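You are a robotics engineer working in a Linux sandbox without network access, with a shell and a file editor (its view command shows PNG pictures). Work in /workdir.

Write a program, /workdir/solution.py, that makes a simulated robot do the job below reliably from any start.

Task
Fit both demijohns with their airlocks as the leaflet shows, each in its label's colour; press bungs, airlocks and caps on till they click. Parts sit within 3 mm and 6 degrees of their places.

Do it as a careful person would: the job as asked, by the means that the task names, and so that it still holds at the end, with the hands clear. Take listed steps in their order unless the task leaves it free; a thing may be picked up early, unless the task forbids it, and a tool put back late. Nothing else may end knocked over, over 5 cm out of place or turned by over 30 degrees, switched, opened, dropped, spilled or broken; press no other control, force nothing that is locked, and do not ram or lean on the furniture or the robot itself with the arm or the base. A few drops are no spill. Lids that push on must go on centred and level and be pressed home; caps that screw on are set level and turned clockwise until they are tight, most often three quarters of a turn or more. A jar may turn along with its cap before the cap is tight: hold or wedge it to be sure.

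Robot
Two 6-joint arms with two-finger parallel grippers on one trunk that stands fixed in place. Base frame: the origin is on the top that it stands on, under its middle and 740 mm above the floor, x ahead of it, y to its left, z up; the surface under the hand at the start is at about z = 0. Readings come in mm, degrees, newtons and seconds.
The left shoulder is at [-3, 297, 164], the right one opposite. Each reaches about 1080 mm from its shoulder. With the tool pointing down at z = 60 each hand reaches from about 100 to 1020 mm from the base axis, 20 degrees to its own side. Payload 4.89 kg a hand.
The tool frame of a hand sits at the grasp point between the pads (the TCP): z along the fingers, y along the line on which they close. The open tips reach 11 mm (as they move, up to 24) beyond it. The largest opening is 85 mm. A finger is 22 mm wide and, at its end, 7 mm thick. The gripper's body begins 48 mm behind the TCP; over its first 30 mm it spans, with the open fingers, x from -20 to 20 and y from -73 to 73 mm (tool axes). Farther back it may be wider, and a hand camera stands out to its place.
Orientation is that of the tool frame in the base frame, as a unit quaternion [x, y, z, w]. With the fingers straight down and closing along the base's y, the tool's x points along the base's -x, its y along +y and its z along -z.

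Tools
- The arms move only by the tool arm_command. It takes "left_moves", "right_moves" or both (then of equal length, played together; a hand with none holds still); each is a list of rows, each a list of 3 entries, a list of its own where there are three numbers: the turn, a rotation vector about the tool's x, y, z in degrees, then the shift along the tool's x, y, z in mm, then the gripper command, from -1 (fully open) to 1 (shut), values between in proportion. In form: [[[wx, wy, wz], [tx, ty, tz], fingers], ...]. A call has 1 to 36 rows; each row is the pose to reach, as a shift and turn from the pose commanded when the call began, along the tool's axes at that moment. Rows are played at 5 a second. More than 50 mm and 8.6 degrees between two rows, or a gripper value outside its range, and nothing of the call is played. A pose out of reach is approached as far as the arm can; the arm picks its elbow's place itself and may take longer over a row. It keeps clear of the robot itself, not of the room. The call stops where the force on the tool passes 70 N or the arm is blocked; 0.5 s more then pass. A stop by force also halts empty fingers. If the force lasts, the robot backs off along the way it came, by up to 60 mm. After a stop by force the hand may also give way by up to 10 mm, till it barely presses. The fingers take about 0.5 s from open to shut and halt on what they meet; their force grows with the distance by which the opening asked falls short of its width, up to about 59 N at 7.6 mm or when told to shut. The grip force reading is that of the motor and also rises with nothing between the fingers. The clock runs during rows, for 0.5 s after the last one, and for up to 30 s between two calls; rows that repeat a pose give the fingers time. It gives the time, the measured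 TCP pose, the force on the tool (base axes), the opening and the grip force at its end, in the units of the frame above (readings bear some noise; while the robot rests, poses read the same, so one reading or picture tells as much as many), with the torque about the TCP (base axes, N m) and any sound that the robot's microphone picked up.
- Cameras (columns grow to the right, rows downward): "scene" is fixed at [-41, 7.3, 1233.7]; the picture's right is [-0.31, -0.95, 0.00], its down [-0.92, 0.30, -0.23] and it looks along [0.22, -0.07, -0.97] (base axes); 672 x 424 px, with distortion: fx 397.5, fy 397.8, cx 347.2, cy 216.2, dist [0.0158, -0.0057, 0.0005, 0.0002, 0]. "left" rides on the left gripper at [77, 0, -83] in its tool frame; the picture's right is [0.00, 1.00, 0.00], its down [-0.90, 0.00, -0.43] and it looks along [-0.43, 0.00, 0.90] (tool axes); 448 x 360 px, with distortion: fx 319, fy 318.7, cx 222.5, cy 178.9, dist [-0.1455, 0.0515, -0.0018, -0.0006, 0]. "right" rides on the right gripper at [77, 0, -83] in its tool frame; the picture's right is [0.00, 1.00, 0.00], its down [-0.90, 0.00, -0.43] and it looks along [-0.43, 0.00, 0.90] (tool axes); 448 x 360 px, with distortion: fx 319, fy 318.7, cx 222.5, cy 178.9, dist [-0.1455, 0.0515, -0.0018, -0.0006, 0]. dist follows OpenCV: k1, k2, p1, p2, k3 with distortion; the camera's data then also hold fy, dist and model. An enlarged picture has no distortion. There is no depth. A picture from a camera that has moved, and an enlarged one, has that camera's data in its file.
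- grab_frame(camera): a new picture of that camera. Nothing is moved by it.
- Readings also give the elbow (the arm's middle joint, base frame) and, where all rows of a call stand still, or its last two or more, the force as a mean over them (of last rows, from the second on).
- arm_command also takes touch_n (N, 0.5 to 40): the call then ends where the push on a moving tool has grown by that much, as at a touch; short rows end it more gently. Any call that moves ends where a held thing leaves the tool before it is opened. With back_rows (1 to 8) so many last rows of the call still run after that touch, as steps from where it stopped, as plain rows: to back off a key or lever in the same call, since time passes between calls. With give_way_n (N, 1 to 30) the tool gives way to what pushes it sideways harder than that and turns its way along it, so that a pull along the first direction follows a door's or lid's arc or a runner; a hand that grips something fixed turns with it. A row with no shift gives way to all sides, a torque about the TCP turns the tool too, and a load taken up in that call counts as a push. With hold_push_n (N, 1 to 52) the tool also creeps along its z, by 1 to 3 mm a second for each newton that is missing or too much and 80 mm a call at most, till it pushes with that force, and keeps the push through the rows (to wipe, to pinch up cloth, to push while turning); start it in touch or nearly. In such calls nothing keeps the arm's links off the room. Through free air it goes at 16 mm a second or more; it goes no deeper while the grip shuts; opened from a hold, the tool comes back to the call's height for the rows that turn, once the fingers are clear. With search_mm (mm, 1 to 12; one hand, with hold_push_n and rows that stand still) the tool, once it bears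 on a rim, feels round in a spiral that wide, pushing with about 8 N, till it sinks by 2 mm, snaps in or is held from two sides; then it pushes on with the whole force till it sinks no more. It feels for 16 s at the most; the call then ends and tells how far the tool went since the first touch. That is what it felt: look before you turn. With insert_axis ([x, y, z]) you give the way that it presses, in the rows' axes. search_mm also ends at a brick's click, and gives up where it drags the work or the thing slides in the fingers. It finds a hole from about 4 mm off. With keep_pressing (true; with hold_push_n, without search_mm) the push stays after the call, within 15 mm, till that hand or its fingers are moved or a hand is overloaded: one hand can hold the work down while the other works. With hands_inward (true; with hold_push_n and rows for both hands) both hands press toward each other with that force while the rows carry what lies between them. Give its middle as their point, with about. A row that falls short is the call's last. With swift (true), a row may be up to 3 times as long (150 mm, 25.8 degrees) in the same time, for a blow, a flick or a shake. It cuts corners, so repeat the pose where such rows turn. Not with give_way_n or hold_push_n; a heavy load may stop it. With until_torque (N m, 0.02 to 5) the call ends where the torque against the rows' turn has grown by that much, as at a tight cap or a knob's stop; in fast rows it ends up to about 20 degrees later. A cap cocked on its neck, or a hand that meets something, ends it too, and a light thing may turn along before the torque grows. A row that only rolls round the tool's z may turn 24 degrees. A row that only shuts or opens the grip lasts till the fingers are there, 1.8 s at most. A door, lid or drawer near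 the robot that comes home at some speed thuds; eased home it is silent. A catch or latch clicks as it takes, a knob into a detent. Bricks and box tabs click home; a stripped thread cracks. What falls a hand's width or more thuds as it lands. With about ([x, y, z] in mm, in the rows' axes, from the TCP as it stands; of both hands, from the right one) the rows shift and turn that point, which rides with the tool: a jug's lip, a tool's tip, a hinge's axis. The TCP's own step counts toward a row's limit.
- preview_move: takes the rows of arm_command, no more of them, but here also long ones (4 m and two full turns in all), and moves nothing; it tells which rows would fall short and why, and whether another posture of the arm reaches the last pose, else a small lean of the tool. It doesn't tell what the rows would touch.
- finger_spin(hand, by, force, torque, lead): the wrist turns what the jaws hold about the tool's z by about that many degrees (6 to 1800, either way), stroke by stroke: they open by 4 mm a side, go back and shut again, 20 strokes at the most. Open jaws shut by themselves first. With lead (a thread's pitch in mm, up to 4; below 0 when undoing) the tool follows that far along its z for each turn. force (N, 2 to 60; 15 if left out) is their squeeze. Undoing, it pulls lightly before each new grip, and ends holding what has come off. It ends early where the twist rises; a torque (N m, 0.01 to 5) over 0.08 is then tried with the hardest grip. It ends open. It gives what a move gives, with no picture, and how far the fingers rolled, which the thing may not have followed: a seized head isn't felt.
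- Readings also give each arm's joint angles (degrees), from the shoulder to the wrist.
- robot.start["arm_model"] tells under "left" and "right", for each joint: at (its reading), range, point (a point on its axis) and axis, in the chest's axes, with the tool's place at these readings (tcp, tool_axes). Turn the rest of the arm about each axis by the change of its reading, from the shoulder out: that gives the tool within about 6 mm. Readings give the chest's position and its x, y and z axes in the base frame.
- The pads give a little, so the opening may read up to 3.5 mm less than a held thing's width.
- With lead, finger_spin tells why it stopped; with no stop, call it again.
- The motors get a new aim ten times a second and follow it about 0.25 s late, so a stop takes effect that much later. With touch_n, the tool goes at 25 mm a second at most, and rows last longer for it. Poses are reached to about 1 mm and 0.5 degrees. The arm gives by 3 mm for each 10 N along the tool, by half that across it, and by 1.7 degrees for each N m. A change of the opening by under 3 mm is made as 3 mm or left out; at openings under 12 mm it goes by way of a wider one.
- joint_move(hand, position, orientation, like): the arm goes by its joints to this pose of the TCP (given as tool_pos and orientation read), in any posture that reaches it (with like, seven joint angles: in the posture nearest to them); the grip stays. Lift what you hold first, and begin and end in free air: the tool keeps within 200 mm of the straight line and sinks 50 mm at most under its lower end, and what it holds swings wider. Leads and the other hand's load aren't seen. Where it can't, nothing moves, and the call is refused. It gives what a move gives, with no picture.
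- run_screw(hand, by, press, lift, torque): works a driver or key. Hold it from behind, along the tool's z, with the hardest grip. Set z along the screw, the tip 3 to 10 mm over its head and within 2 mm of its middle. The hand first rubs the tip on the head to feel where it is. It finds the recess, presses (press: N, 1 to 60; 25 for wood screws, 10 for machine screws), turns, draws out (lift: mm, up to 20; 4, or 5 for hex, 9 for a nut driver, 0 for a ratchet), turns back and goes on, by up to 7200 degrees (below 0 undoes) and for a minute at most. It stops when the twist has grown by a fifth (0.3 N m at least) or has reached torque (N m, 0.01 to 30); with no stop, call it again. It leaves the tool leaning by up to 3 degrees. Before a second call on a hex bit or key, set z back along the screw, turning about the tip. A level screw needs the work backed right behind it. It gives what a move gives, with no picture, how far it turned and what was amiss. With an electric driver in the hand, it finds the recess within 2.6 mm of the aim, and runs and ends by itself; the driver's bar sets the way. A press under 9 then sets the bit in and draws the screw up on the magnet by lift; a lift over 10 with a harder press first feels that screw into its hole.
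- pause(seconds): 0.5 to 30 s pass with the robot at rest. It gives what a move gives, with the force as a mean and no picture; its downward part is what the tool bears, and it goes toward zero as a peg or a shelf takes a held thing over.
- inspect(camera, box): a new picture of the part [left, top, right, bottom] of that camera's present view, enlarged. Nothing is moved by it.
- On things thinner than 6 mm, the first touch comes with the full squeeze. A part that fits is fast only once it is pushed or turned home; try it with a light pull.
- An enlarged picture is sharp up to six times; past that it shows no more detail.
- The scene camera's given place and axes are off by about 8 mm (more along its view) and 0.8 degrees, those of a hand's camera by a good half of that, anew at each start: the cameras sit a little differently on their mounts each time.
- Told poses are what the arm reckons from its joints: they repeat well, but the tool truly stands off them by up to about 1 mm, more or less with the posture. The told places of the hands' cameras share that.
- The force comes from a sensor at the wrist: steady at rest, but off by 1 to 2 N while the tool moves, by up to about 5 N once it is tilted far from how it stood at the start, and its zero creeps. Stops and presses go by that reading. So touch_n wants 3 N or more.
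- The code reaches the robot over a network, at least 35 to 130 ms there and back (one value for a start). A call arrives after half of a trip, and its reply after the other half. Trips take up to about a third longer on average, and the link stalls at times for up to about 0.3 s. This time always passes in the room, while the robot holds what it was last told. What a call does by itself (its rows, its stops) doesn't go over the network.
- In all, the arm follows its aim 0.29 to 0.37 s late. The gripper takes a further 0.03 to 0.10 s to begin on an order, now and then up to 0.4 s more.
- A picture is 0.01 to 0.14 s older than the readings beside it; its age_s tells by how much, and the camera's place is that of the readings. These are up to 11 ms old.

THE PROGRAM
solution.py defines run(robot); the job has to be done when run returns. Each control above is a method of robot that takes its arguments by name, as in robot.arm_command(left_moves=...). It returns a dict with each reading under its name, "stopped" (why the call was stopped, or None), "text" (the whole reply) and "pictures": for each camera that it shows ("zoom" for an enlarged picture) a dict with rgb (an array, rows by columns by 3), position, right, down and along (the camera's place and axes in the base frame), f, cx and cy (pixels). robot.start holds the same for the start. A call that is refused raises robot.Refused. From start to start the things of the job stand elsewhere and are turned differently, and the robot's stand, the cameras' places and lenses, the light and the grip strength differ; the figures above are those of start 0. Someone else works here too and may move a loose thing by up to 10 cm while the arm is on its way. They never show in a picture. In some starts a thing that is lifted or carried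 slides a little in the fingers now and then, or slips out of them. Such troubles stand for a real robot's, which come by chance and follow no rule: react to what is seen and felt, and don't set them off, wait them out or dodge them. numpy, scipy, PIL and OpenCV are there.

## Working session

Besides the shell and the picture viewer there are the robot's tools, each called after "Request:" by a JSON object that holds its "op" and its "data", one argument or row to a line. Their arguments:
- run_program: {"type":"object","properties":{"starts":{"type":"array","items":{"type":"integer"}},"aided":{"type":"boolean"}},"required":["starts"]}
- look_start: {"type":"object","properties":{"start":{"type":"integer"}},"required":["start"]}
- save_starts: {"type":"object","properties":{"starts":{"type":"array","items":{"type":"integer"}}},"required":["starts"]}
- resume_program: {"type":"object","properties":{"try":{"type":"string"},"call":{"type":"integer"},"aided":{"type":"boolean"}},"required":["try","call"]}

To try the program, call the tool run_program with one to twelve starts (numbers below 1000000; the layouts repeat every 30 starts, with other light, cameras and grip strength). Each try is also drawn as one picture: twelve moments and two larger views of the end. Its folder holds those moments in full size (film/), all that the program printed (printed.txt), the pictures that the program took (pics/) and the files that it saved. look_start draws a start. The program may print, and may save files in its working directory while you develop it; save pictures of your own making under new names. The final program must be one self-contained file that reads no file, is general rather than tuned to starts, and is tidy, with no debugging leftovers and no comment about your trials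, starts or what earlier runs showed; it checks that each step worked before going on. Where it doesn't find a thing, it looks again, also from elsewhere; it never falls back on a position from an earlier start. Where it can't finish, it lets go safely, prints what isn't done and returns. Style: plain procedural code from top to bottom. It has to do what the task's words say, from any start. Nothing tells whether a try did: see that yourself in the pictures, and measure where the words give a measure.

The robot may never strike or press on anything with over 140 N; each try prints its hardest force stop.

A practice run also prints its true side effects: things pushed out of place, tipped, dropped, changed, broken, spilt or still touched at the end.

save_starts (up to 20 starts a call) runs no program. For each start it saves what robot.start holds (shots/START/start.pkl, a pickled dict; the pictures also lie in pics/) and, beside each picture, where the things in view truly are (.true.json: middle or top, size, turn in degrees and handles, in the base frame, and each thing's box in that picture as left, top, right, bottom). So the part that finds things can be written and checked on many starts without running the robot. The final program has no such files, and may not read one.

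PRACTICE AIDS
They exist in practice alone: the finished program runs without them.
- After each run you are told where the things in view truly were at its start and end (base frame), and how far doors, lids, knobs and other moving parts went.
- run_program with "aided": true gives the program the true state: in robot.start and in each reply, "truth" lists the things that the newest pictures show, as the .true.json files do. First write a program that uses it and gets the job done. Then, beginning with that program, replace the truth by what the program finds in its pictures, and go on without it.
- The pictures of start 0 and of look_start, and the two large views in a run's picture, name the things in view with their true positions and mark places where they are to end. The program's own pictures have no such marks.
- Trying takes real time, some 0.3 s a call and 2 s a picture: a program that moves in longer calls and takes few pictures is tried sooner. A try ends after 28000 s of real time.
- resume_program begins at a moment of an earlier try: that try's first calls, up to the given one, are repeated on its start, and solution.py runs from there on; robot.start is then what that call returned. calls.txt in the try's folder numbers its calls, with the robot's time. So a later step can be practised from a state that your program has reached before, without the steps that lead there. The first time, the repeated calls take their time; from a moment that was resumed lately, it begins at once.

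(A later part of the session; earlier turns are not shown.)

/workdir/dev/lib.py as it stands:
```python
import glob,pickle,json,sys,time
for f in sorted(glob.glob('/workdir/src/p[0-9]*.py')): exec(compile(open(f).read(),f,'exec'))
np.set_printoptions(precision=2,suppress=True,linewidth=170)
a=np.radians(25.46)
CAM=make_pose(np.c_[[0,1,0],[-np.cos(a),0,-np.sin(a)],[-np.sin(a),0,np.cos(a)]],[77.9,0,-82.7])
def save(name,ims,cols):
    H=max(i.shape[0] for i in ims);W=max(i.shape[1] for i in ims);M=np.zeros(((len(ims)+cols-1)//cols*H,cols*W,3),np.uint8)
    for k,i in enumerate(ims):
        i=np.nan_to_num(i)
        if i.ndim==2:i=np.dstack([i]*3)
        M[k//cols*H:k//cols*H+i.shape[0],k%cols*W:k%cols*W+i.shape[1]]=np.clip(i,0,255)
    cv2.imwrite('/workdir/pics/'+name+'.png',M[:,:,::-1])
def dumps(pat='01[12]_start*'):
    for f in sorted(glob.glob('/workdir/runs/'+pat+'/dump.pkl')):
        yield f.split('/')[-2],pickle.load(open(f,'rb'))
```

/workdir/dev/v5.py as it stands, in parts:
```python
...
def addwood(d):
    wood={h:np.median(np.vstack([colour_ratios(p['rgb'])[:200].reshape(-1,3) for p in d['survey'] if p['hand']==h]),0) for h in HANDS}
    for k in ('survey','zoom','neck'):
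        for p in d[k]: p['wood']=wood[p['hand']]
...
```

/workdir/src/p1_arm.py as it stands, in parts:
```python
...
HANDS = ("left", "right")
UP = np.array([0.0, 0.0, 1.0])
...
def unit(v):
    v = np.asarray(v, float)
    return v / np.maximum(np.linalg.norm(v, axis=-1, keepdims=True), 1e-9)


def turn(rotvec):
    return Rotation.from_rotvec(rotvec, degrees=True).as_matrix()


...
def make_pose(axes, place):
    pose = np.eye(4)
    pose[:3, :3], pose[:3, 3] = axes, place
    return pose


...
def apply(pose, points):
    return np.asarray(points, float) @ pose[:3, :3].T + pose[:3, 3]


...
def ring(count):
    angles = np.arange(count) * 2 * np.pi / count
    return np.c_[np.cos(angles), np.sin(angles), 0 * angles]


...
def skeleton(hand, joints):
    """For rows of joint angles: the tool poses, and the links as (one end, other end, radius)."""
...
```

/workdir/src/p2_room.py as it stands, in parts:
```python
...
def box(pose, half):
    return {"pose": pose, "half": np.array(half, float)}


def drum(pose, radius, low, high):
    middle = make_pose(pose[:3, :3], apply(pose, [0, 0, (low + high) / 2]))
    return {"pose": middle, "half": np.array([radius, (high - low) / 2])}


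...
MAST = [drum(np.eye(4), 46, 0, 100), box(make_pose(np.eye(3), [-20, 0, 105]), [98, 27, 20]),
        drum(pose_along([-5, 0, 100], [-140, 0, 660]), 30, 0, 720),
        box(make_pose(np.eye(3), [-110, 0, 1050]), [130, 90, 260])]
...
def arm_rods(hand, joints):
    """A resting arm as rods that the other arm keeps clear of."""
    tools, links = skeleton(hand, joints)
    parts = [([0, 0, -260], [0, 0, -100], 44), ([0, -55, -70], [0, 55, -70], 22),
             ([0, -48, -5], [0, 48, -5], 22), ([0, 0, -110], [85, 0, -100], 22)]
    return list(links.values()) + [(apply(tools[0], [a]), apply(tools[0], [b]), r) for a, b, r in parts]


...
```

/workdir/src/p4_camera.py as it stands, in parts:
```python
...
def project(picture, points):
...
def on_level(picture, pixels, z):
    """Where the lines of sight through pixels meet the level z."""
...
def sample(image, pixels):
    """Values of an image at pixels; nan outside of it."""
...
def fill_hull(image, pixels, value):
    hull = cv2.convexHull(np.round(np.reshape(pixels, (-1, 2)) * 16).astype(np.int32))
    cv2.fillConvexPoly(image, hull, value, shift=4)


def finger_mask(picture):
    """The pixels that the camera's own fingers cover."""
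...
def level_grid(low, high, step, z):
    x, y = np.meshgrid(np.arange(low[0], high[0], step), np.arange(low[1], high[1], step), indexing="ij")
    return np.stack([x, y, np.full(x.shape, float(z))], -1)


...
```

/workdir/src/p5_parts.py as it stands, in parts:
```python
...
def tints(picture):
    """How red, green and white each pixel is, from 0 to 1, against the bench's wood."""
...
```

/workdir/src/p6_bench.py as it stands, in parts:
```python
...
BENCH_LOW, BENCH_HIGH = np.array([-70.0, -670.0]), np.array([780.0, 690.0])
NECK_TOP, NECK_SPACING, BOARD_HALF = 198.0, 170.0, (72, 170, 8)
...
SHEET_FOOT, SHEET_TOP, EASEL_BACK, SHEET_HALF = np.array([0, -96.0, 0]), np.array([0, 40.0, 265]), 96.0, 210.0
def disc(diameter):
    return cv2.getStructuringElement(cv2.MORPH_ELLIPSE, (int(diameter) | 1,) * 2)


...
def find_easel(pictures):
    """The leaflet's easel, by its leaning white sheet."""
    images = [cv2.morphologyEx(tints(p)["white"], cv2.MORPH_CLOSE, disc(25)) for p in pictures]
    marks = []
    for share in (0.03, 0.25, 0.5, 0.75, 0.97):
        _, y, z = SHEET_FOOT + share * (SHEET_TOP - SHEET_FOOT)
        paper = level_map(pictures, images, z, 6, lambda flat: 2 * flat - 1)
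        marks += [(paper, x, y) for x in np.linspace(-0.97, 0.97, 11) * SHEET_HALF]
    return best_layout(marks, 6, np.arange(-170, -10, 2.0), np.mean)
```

View /workdir/pics/a.png

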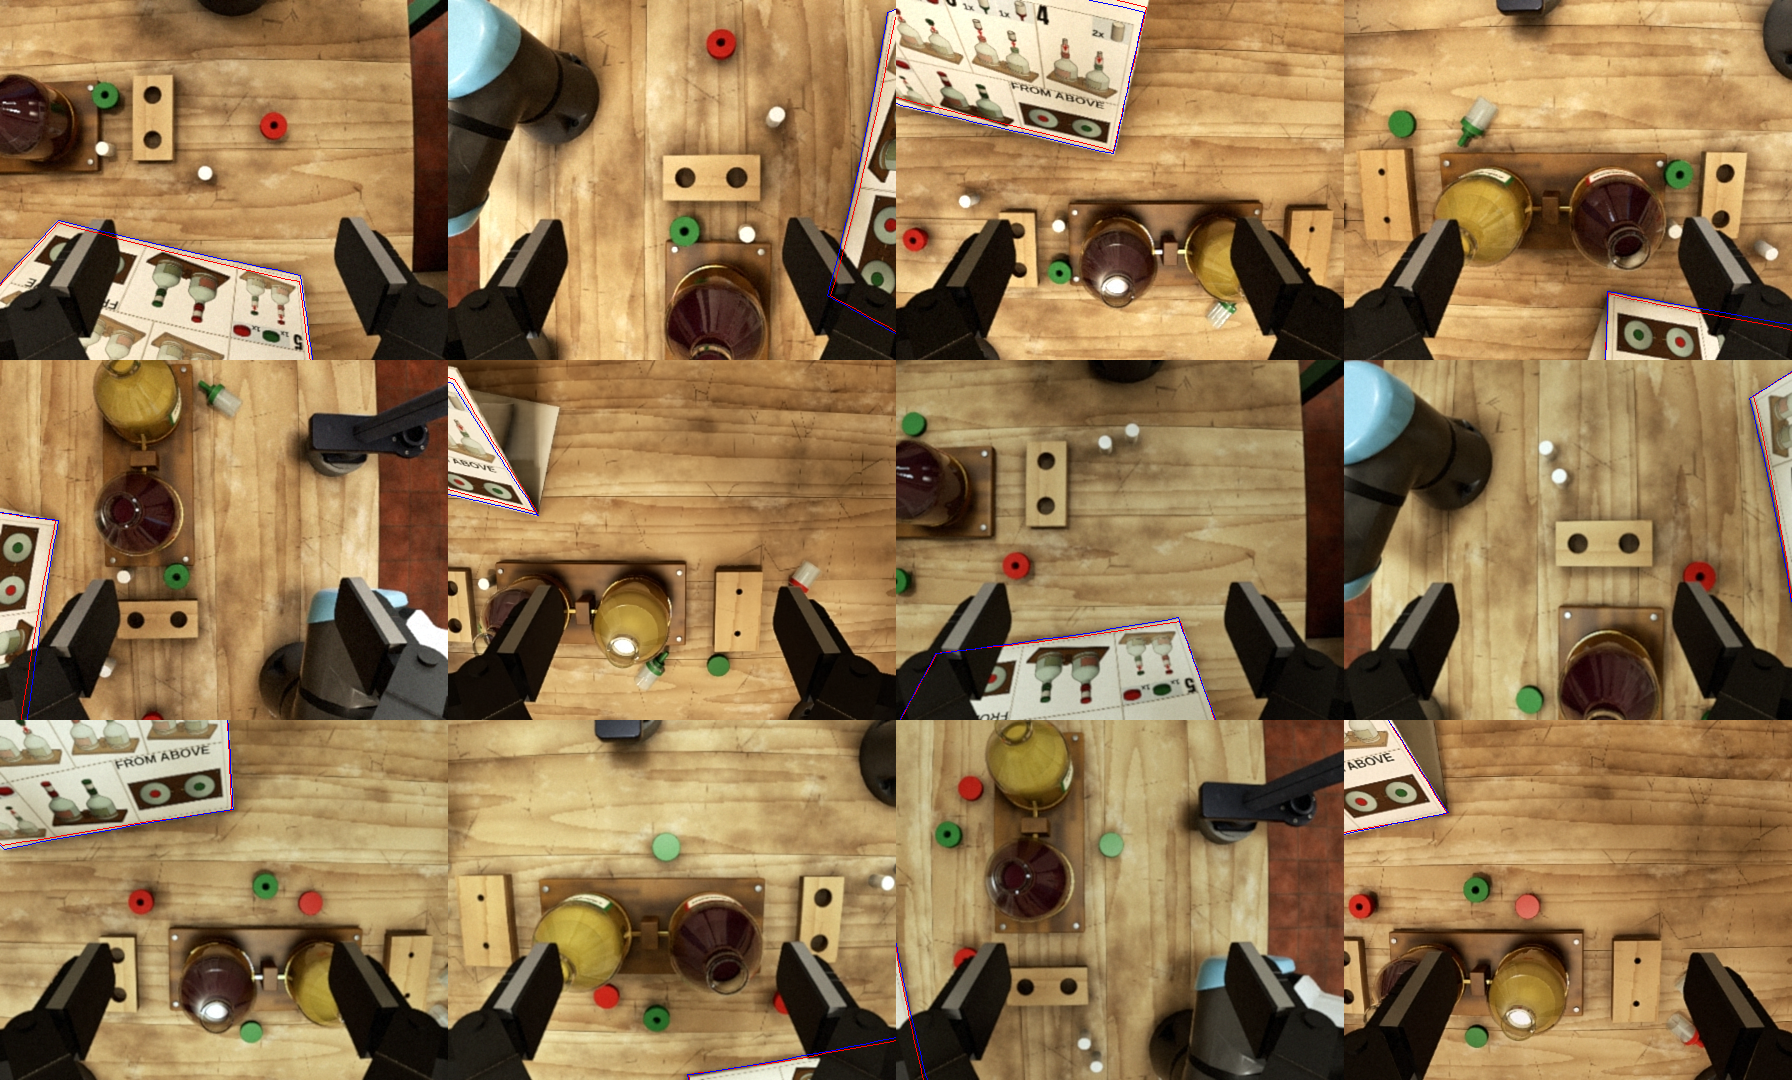

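```bash
cd /workdir; python3 - <<'E'
s=open('src/p6_bench.py').read()
s=s.replace('''        marks += [(paper, x, y) for x in np.linspace(-0.97, 0.97, 11) * SHEET_HALF]
''','''        across = np.linspace(-0.97, 0.97, 11) * SHEET_HALF
        marks += [(paper, x, y) for x in across] + [(-paper, x * (SHEET_HALF + 7), y) for x in (-1, 1)]
        marks += [(-paper, x, y - 11) for x in across if share < 0.1]
''')
s+='''

def easel_solids(easel):
    top, solids = SHEET_TOP, []
    for foot, half in ((SHEET_FOOT, SHEET_HALF), (np.array([0, EASEL_BACK, 0]), SHEET_HALF)):
        lean = turn([-np.degrees(np.arctan2(top[1] - foot[1], top[2])), 0, 0])
        solids.append(box(easel @ make_pose(lean, (top + foot) / 2), [half + 8, 10, np.linalg.norm(top - foot) / 2 + 8]))
    return solids


def demijohn_solids(neck):
    foot = make_pose(np.eye(3), neck * [1, 1, 0])
    return [drum(foot, radius, 0, top) for radius, top in ((63, 116), (53, 132), (41, 147), (30, 162), (22, NECK_TOP))]


def hidden_mask(picture, solids):
    """The pixels that these solids, the arms and the fingers cover."""
    mask = finger_mask(picture).astype(np.uint8)
    corners = np.array(list(itertools.product((-1, 1), repeat=3)))
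    shapes = []
    for solid in solids + MAST:
        half = solid["half"] + 4
        local = corners * half if len(half) == 3 else np.vstack([RIM * half[0] + z * half[1] * UP for z in (-1, 1)])
        points = apply(solid["pose"], local)
        shapes.append(np.vstack([points + share * (np.roll(points, k, 0) - points)
                                 for share in (0.25, 0.5) for k in (0, 1, 2, 4, len(points) // 2)]))
    for hand, joints in zip(HANDS, picture["joints"]):
        rods = arm_rods(hand, joints) if hand != picture["hand"] else skeleton(hand, joints)[1].values()
        shapes += [np.vstack([end + (radius + 6) * RIM @ picture["pose"][:3, :3].T for end in np.linspace(a, b, 8)])
                   for a, b, radius in rods]
    for points in shapes:
        ahead = points[(points - picture["pose"][:3, 3]) @ picture["pose"][:3, 2] > 20]
        if len(ahead) > 2:
            fill_hull(mask, project(picture, ahead), 1)
    return mask > 0


def sightings(pictures, solids):
    """Red, green and white spots that may be parts, the likeliest first."""
    spots = []
    for picture in pictures:
        shown = ~hidden_mask(picture, solids)
        for colour, tint in tints(picture).items():
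            solid = cv2.morphologyEx((shown & (tint > 0.62)).astype(np.uint8), cv2.MORPH_OPEN, disc(3))
            count, labels, stats, middles = cv2.connectedComponentsWithStats(solid)
            for k in range(1, count):
                place = on_level(picture, middles[k], 28 if colour == "white" else 18)[0]
                area = stats[k, 4] * (np.linalg.norm(place - picture["pose"][:3, 3]) / picture["focal"][0]) ** 2
                on_bench = (place[:2] > BENCH_LOW).all() and (place[:2] < BENCH_HIGH).all()
                if on_bench and (170 if colour == "white" else 70) < area < 5000:
                    strength = min(area / 400, 1) * tint[labels == k].mean() ** 4 * (0.5 if colour == "white" else 1)
                    spots.append({"place": place, "colour": colour, "strength": strength})
    support = [sum(b["strength"] for b in spots if np.linalg.norm(a["place"] - b["place"]) < 18) for a in spots]
    return [spots[k] for k in np.argsort(support)[::-1]]


def neck_centre(picture, guess):
    """The middle of a neck seen from above: the spot round which its edges run in circles."""
    grey = cv2.GaussianBlur(np.log(picture["rgb"].sum(2, dtype=np.float32) + 24), (0, 0), 1.0)
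    slope = np.dstack([cv2.Sobel(grey, cv2.CV_32F, 1, 0), cv2.Sobel(grey, cv2.CV_32F, 0, 1)])
    slope /= np.sqrt((slope ** 2).sum(2, keepdims=True) + 0.1 ** 2)
    for reach, step, radii in ((12, 0.6, np.arange(15, 22.5, 0.5)), (0.8, 0.1, np.arange(15, 22.5, 0.2))):
        middles = guess + level_grid([-reach] * 2, [reach + 0.01] * 2, step, 0).reshape(-1, 3)
        rim = project(picture, guess + ring(72)) - project(picture, guess)
        pixels = project(picture, middles)[:, None, None] + radii[:, None, None] * rim
        outward = (np.nan_to_num(sample(slope, pixels)) * unit(rim)).sum(-1)
        scores = (outward.mean(2) ** 2).mean(1)
        guess = middles[np.argmax(scores)]
    return guess, scores.max()
'''
open('src/p6_bench.py','w').write(s)
E
cat > dev/v7.py <<'E'
__name__='x';exec(open('/workdir/dev/v5.py').read())
def hd(p): return np.degrees(np.arctan2(p[1,0],p[0,0]))
IM=[]
for n,d in dumps():
    addwood(d);T={t['name']:t for t in d['truth']};P=d['survey'];t0=time.time()
    s,p=find_easel(P);t=T['airlock leaflet'];print(n,'easel %.2f'%s,p[:2,3]-t['centre'][:2],round(hd(p)-t['yaw']),end=' ')
    c=np.array(T['bung block']['centre'])+[10,-260,188]
    S=easel_solids(p)+demijohn_solids(c+[0,85,0])+demijohn_solids(c-[0,85,0])
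    sp=sightings(P,S);parts=[t for t in d['truth'] if 'block' not in t['name'] and 'leaf' not in t['name']]
    out=''
    while sp:
        a=sp[0];near=[t for t in parts if np.linalg.norm(np.array(t['centre'][:2])-a['place'][:2])<t['size'][2]/2+14]
        if near:
            t=min(near,key=lambda t:np.linalg.norm(np.array(t['centre'][:2])-a['place'][:2]));parts.remove(t);k=len(sp);sp=[b for b in sp if np.linalg.norm(np.array(t['centre'][:2])-b['place'][:2])>t['size'][2]/2+14];out+=' %s%d'%(a['colour'][0],k-len(sp))
        else: out+=' X%s%s'%(a['colour'][0],a['place'][:2].round());sp=[b for b in sp if np.linalg.norm(a['place']-b['place'])>25]
    print(out,'MISSING' if parts else '',parts)
    print('      necks',[(lambda r:((r[0]-q['neck'])[:2],round(float(r[1]),3)))(neck_centre(q,q['neck']+[3,-4,0])) for q in d['neck']])
    if n=='012_start35': IM=[q['rgb']*(1-0.6*hidden_mask(q,S))[...,None] for q in P]
save('a',IM,4)
E
python3 dev/v7.py | sed 's/array//g'
```

```text
011_start1 easel 0.52 [-1. -3.] 0  r5 g6 r5 g5 r9 w7 w6 Xr[ 207. -154.] Xg[129. 667.] w4 Xw[191. -41.] Xw[191. -96.] Xr[246. 653.] Xr[302. 652.] Xr[114. 640.] Xr[196. 656.] Xw[221. 306.] Xw[630.  -8.] Xw[ 52. -83.] Xr[358. 651.] Xw[-47.  93.] Xw[ 506. -114.] Xw[225. 264.] Xr[412. 642.] Xw[ 505. -186.] Xw[115. 158.]  []
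      necks [(([-0.2,  0.7]), 0.396), (([0.4, 0.7]), 0.328), (([-0.5, -0.7]), 0.297), (([-0.8, -0.3]), 0.259)]
011_start15 easel 0.46 [ 1. -3.] 1  r7 g6 g11 g4 r4 r8 w5 w4 Xg[117. 685.] Xw[185. 366.] Xr[284. -17.] Xw[345. 223.] Xw[462. -71.] Xw[-62. 112.] Xr[181. 683.] Xw[672. 126.] Xw[759.  93.] Xw[ 759. -387.] Xr[244. 683.] Xw[756.  -9.]  []
      necks [(([-0.1,  0.5]), 0.339), (([1.4, 1.1]), 0.29), (([ 0.1, -0.1]), 0.3), (([0.2, 0.4]), 0.258)]
011_start2 easel 0.48 [-4. -2.] 1  w20 g6 g6 r10 r3 r3 w5 w5 Xr[ 210. -386.] Xw[537.  99.] Xw[596. 105.] Xw[175.  57.] Xw[221. 398.] Xw[ 24. 196.] Xw[-38. 171.] Xw[-32. 223.] Xw[115. 260.] Xw[ 106. -257.] Xw[12. 92.] Xw[45. 88.] Xw[ -24. -228.] Xw[ -39. -157.] Xw[ -34. -204.] Xw[213. 208.] Xw[-57. -66.] Xw[ 42. 156.] Xw[ 29. 546.] Xw[ 57. 347.] Xw[199.  -8.] Xw[ -69. -104.] Xw[-68. 102.] Xw[506. -24.] Xw[ 56. 177.]  []
      necks [(([-1.4,  0.1]), 0.347), (([-0.8,  0.6]), 0.3), (([ 0.5, -0.6]), 0.402), (([ 0.5, -0.3]), 0.29)]
012_start30 easel 0.48 [0. 4.] 0  r7 r5 g4 r8 w8 g3 g6 w6 Xw[-41. 129.] Xg[ 426. -352.] Xw[-45. 199.] Xw[631.  86.] Xw[-19. 155.] Xw[227. 407.] Xw[ 108. -663.]  []
      necks [(([-0.7,  0.4]), 0.364), (([-1.6,  0.1]), 0.198), (([-1. ,  0.9]), 0.425), (([-0.4,  0.8]), 0.309)]
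012_start33 easel 0.43 [ 1. -3.] -1  g7 r12 g16 r5 g4 w9 r3 w6 Xw[ 116. -263.] Xw[458.  19.] Xw[ 61. -74.] Xw[ 168. -293.] Xw[ -26. -231.] Xw[408. 270.] Xw[160. -45.] Xw[ 292. -353.] Xw[175.  46.] Xw[430. 119.] Xw[  58. -241.] Xw[226. 216.] Xw[ 193. -157.] Xw[191. -97.] Xw[192. -63.] Xw[  43. -166.] Xw[-44. 216.] Xw[265. 261.] Xw[507.  32.] Xw[ 263. -352.] Xw[ 213. -112.] Xw[ 268. -206.] Xw[520. -38.] Xw[ 507. -239.] Xw[ 505. -198.] Xw[-40. 128.] Xw[ 257. -242.] Xw[502. 130.] Xw[534.  34.] Xw[ 253. -326.] Xw[ 222. -141.] Xw[250. 283.] Xw[-19. 176.] Xw[ 51. 178.] Xw[226. 405.] Xw[ 243. -161.] Xw[518. 169.] Xw[122.  44.] Xw[340. 260.]  []
      necks [(([0.3, 0.7]), 0.402), (([0.6, 0.6]), 0.29), (([-0.7, -0.1]), 0.303), (([-0.8, -0.2]), 0.324)]
012_start34 easel 0.57 [-2.  2.] 1  g8 g15 r13 r5 g4 r4 w6 Xr[ 314. -296.] w4 Xw[609.  95.] Xw[-40. 115.] Xw[-17. 154.] Xw[558.  92.] Xw[ -18. -230.]  []
      necks [(([-0.4,  1.4]), 0.37), (([0. , 1.2]), 0.262), (([0.2, 0.9]), 0.418), (([0.8, 0.8]), 0.304)]
012_start35 easel 0.37 [-3.  1.] 1  r8 g7 g7 r10 r5 g8 w4 w2 Xw[-40. 131.] Xw[46. 88.] Xw[505. -23.] Xw[-36. 206.] Xw[-18. 153.] Xw[10. 87.] Xw[ -20. -229.]  []
      necks [(([-0.1,  1.4]), 0.41), (([0.7, 1.4]), 0.273), (([-0.6,  1.3]), 0.401), (([-0.4,  0.9]), 0.302)]
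012_start36 easel 0.44 [0. 2.] 1  g7 g15 r15 g5 r4 r3 w7 w6 Xr[ 428. -384.] Xg[133. 660.] Xw[ 200. -105.] Xw[193. -40.] Xr[414. 647.] Xw[ 54. -88.] Xw[222. 305.] Xw[ 24. 103.] Xr[228. 639.] Xr[199. 637.] Xr[350. 632.] Xw[524. 239.] Xw[ 32. -71.] Xw[523. 154.] Xr[383. 658.] Xw[217.  30.] Xw[408. 159.] Xw[227. 262.] Xr[262. 648.] Xw[ 19. 207.] Xw[ 507. -112.] Xw[  42. -235.] Xw[713. 149.] Xw[ -30. -218.] Xw[ -49. -178.] Xw[328. 209.] Xw[468. 165.] Xw[-41. 106.] Xw[ 509. -185.] Xw[57. 81.] Xw[-18.  82.] Xr[112. 634.] Xr[172. 668.]  []
      necks [(([0.9, 0.8]), 0.397), (([0.9, 0.7]), 0.312), (([ 0.8, -0.9]), 0.38), (([ 1.2, -0.9]), 0.297)]
012_start37 easel 0.43 [ 0. -6.] 0  r15 r6 g6 r5 g4 g6 w6 w4 Xw[231. 366.] Xw[ 41. 155.] Xw[200. -63.] Xw[191.   9.] Xw[-40.  81.] Xw[ 57. -45.] Xr[491. 678.] Xw[   9. -226.] Xw[ 21. 249.] Xw[-52. 166.] Xw[  40. -181.] Xw[220. 246.] Xw[ 18. 135.] Xr[111. 682.] Xw[-49. 205.] Xw[  42. -218.] Xw[116. 206.] Xw[-19. 129.] Xr[266. 679.] Xw[186.  36.]  []
      necks [(([-0.8,  0.5]), 0.36), (([0., 1.]), 0.32), (([-0.1,  0.8]), 0.409), (([0.6, 0.6]), 0.304)]
012_start38 easel 0.65 [ 0. -2.] 0  g8 r13 g12 r5 r4 g3 Xr[ 424. -393.] w5 w5 Xg[139. 660.] Xr[256. 641.] Xr[210. 638.] Xw[177. -41.] Xr[226. 672.] Xw[ 50. -85.] Xr[134. 633.] Xr[177. 671.] Xw[-43.  91.] Xw[408. 173.] Xw[645.   9.]  []
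      necks [(([0.1, 0.3]), 0.421), (([0.9, 0.1]), 0.343), (([-0.6, -0.7]), 0.319), (([-0.4, -0.1]), 0.285)]
012_start39 easel 0.46 [ -7. -28.] -1  r6 r6 g10 r8 g4 g3 w6 w3 Xw[597. 177.] Xw[-40. 115.] Xg[  75. -157.] Xw[230. 413.] Xw[ 122. -663.] Xw[-18. 177.] Xw[ 159. -667.] Xw[-40. 198.]  []
      necks [(([-1.4,  0.6]), 0.333), (([-0.3,  1.6]), 0.311), (([-0.5,  0.9]), 0.432), (([0. , 1.1]), 0.319)]
012_start40 easel 0.51 [ -5. -21.] 0  r7 g7 g12 r6 r8 g3 w7 w6 Xg[131. 663.] Xw[540. 161.] Xr[194. 654.] Xw[561. 144.] Xr[104. 648.] Xw[355. -88.] Xw[177. -40.] Xr[229. 677.] Xr[332. -67.] Xw[407. 176.] Xw[-42.  91.] Xw[228. 314.] Xw[ 50. -83.]  []
      necks [(([0. , 0.6]), 0.405), (([ 0.4, -0.1]), 0.336), (([ 0.2, -0.6]), 0.384), (([ 0.5, -0.6]), 0.294)]
012_start41 easel 0.53 [ -2. -40.] 0  r8 r13 g6 r5 g5 g6 w6 w7 Xg[137. 658.] Xw[ 197. -101.] Xw[597. 168.] Xw[ 52. -83.] Xr[241. 648.] Xr[195. 650.] Xw[ 39. 107.] Xr[115. 643.] Xw[234. 309.] Xw[ -41. -195.] Xw[116. 158.] Xr[308. 656.] Xr[356. 656.] Xw[ 21. 212.] Xw[409. 173.] Xw[ 506. -112.] Xw[ 16. 126.] Xw[-45. 105.] Xw[-46. 221.] Xw[217.  26.] Xw[-19.  82.] Xw[-21. -93.] Xw[233. 249.] Xr[185. 673.] Xw[58. 82.] Xw[-55. 193.] Xw[ 507. -183.]  []
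      necks [(([0.2, 0.9]), 0.394), (([0.6, 0.7]), 0.318), (([-0.1, -0.1]), 0.408), (([ 0.3, -0.3]), 0.311)]
012_start42 easel 0.55 [3. 0.] 1  g6 w12 g6 r11 r5 r4 w7 w6 Xr[ 555. -272.] Xw[175.  56.] Xw[-40. 128.] Xw[ -47. -203.] Xw[-35. 206.] Xw[590. 149.] Xw[205. -38.] Xw[506. -21.] Xw[12. 87.] Xw[ -33. -157.] Xw[-66. 101.] Xw[506. -89.] Xw[552. 142.] Xw[  44. -162.] Xw[-64. 156.] Xw[-58. -75.] Xw[230. 411.] Xw[  40. -210.] Xw[ 19. 199.] Xw[ 507. -143.] Xw[-19. 175.] Xw[ 15. 172.] Xw[460.  20.] Xw[ -20. -104.] Xw[46. 89.] Xw[201.  -7.]  []
      necks [(([-0.1,  0.8]), 0.39), (([0.5, 0.6]), 0.291), (([ 0.1, -0.7]), 0.406), (([ 0.8, -0.6]), 0.298)]
012_start52 easel 0.45 [ 3. -2.] 0  g8 r7 g7 r9 r3 w6 w4 w6 Xg[131. 666.] Xr[483. 633.] Xr[248. 644.] Xr[227. 673.] Xr[201. 651.] Xr[105. 635.] Xr[450. 673.] Xr[259. 671.] Xw[672.  83.] Xr[447. 635.] Xr[178. 675.] Xw[-42.  91.] Xw[407. 178.]  []
      necks [(([-0.3,  0.4]), 0.405), (([0.4, 0.2]), 0.325), (([0.1, 0.5]), 0.426), (([0.7, 0.5]), 0.327)]
```

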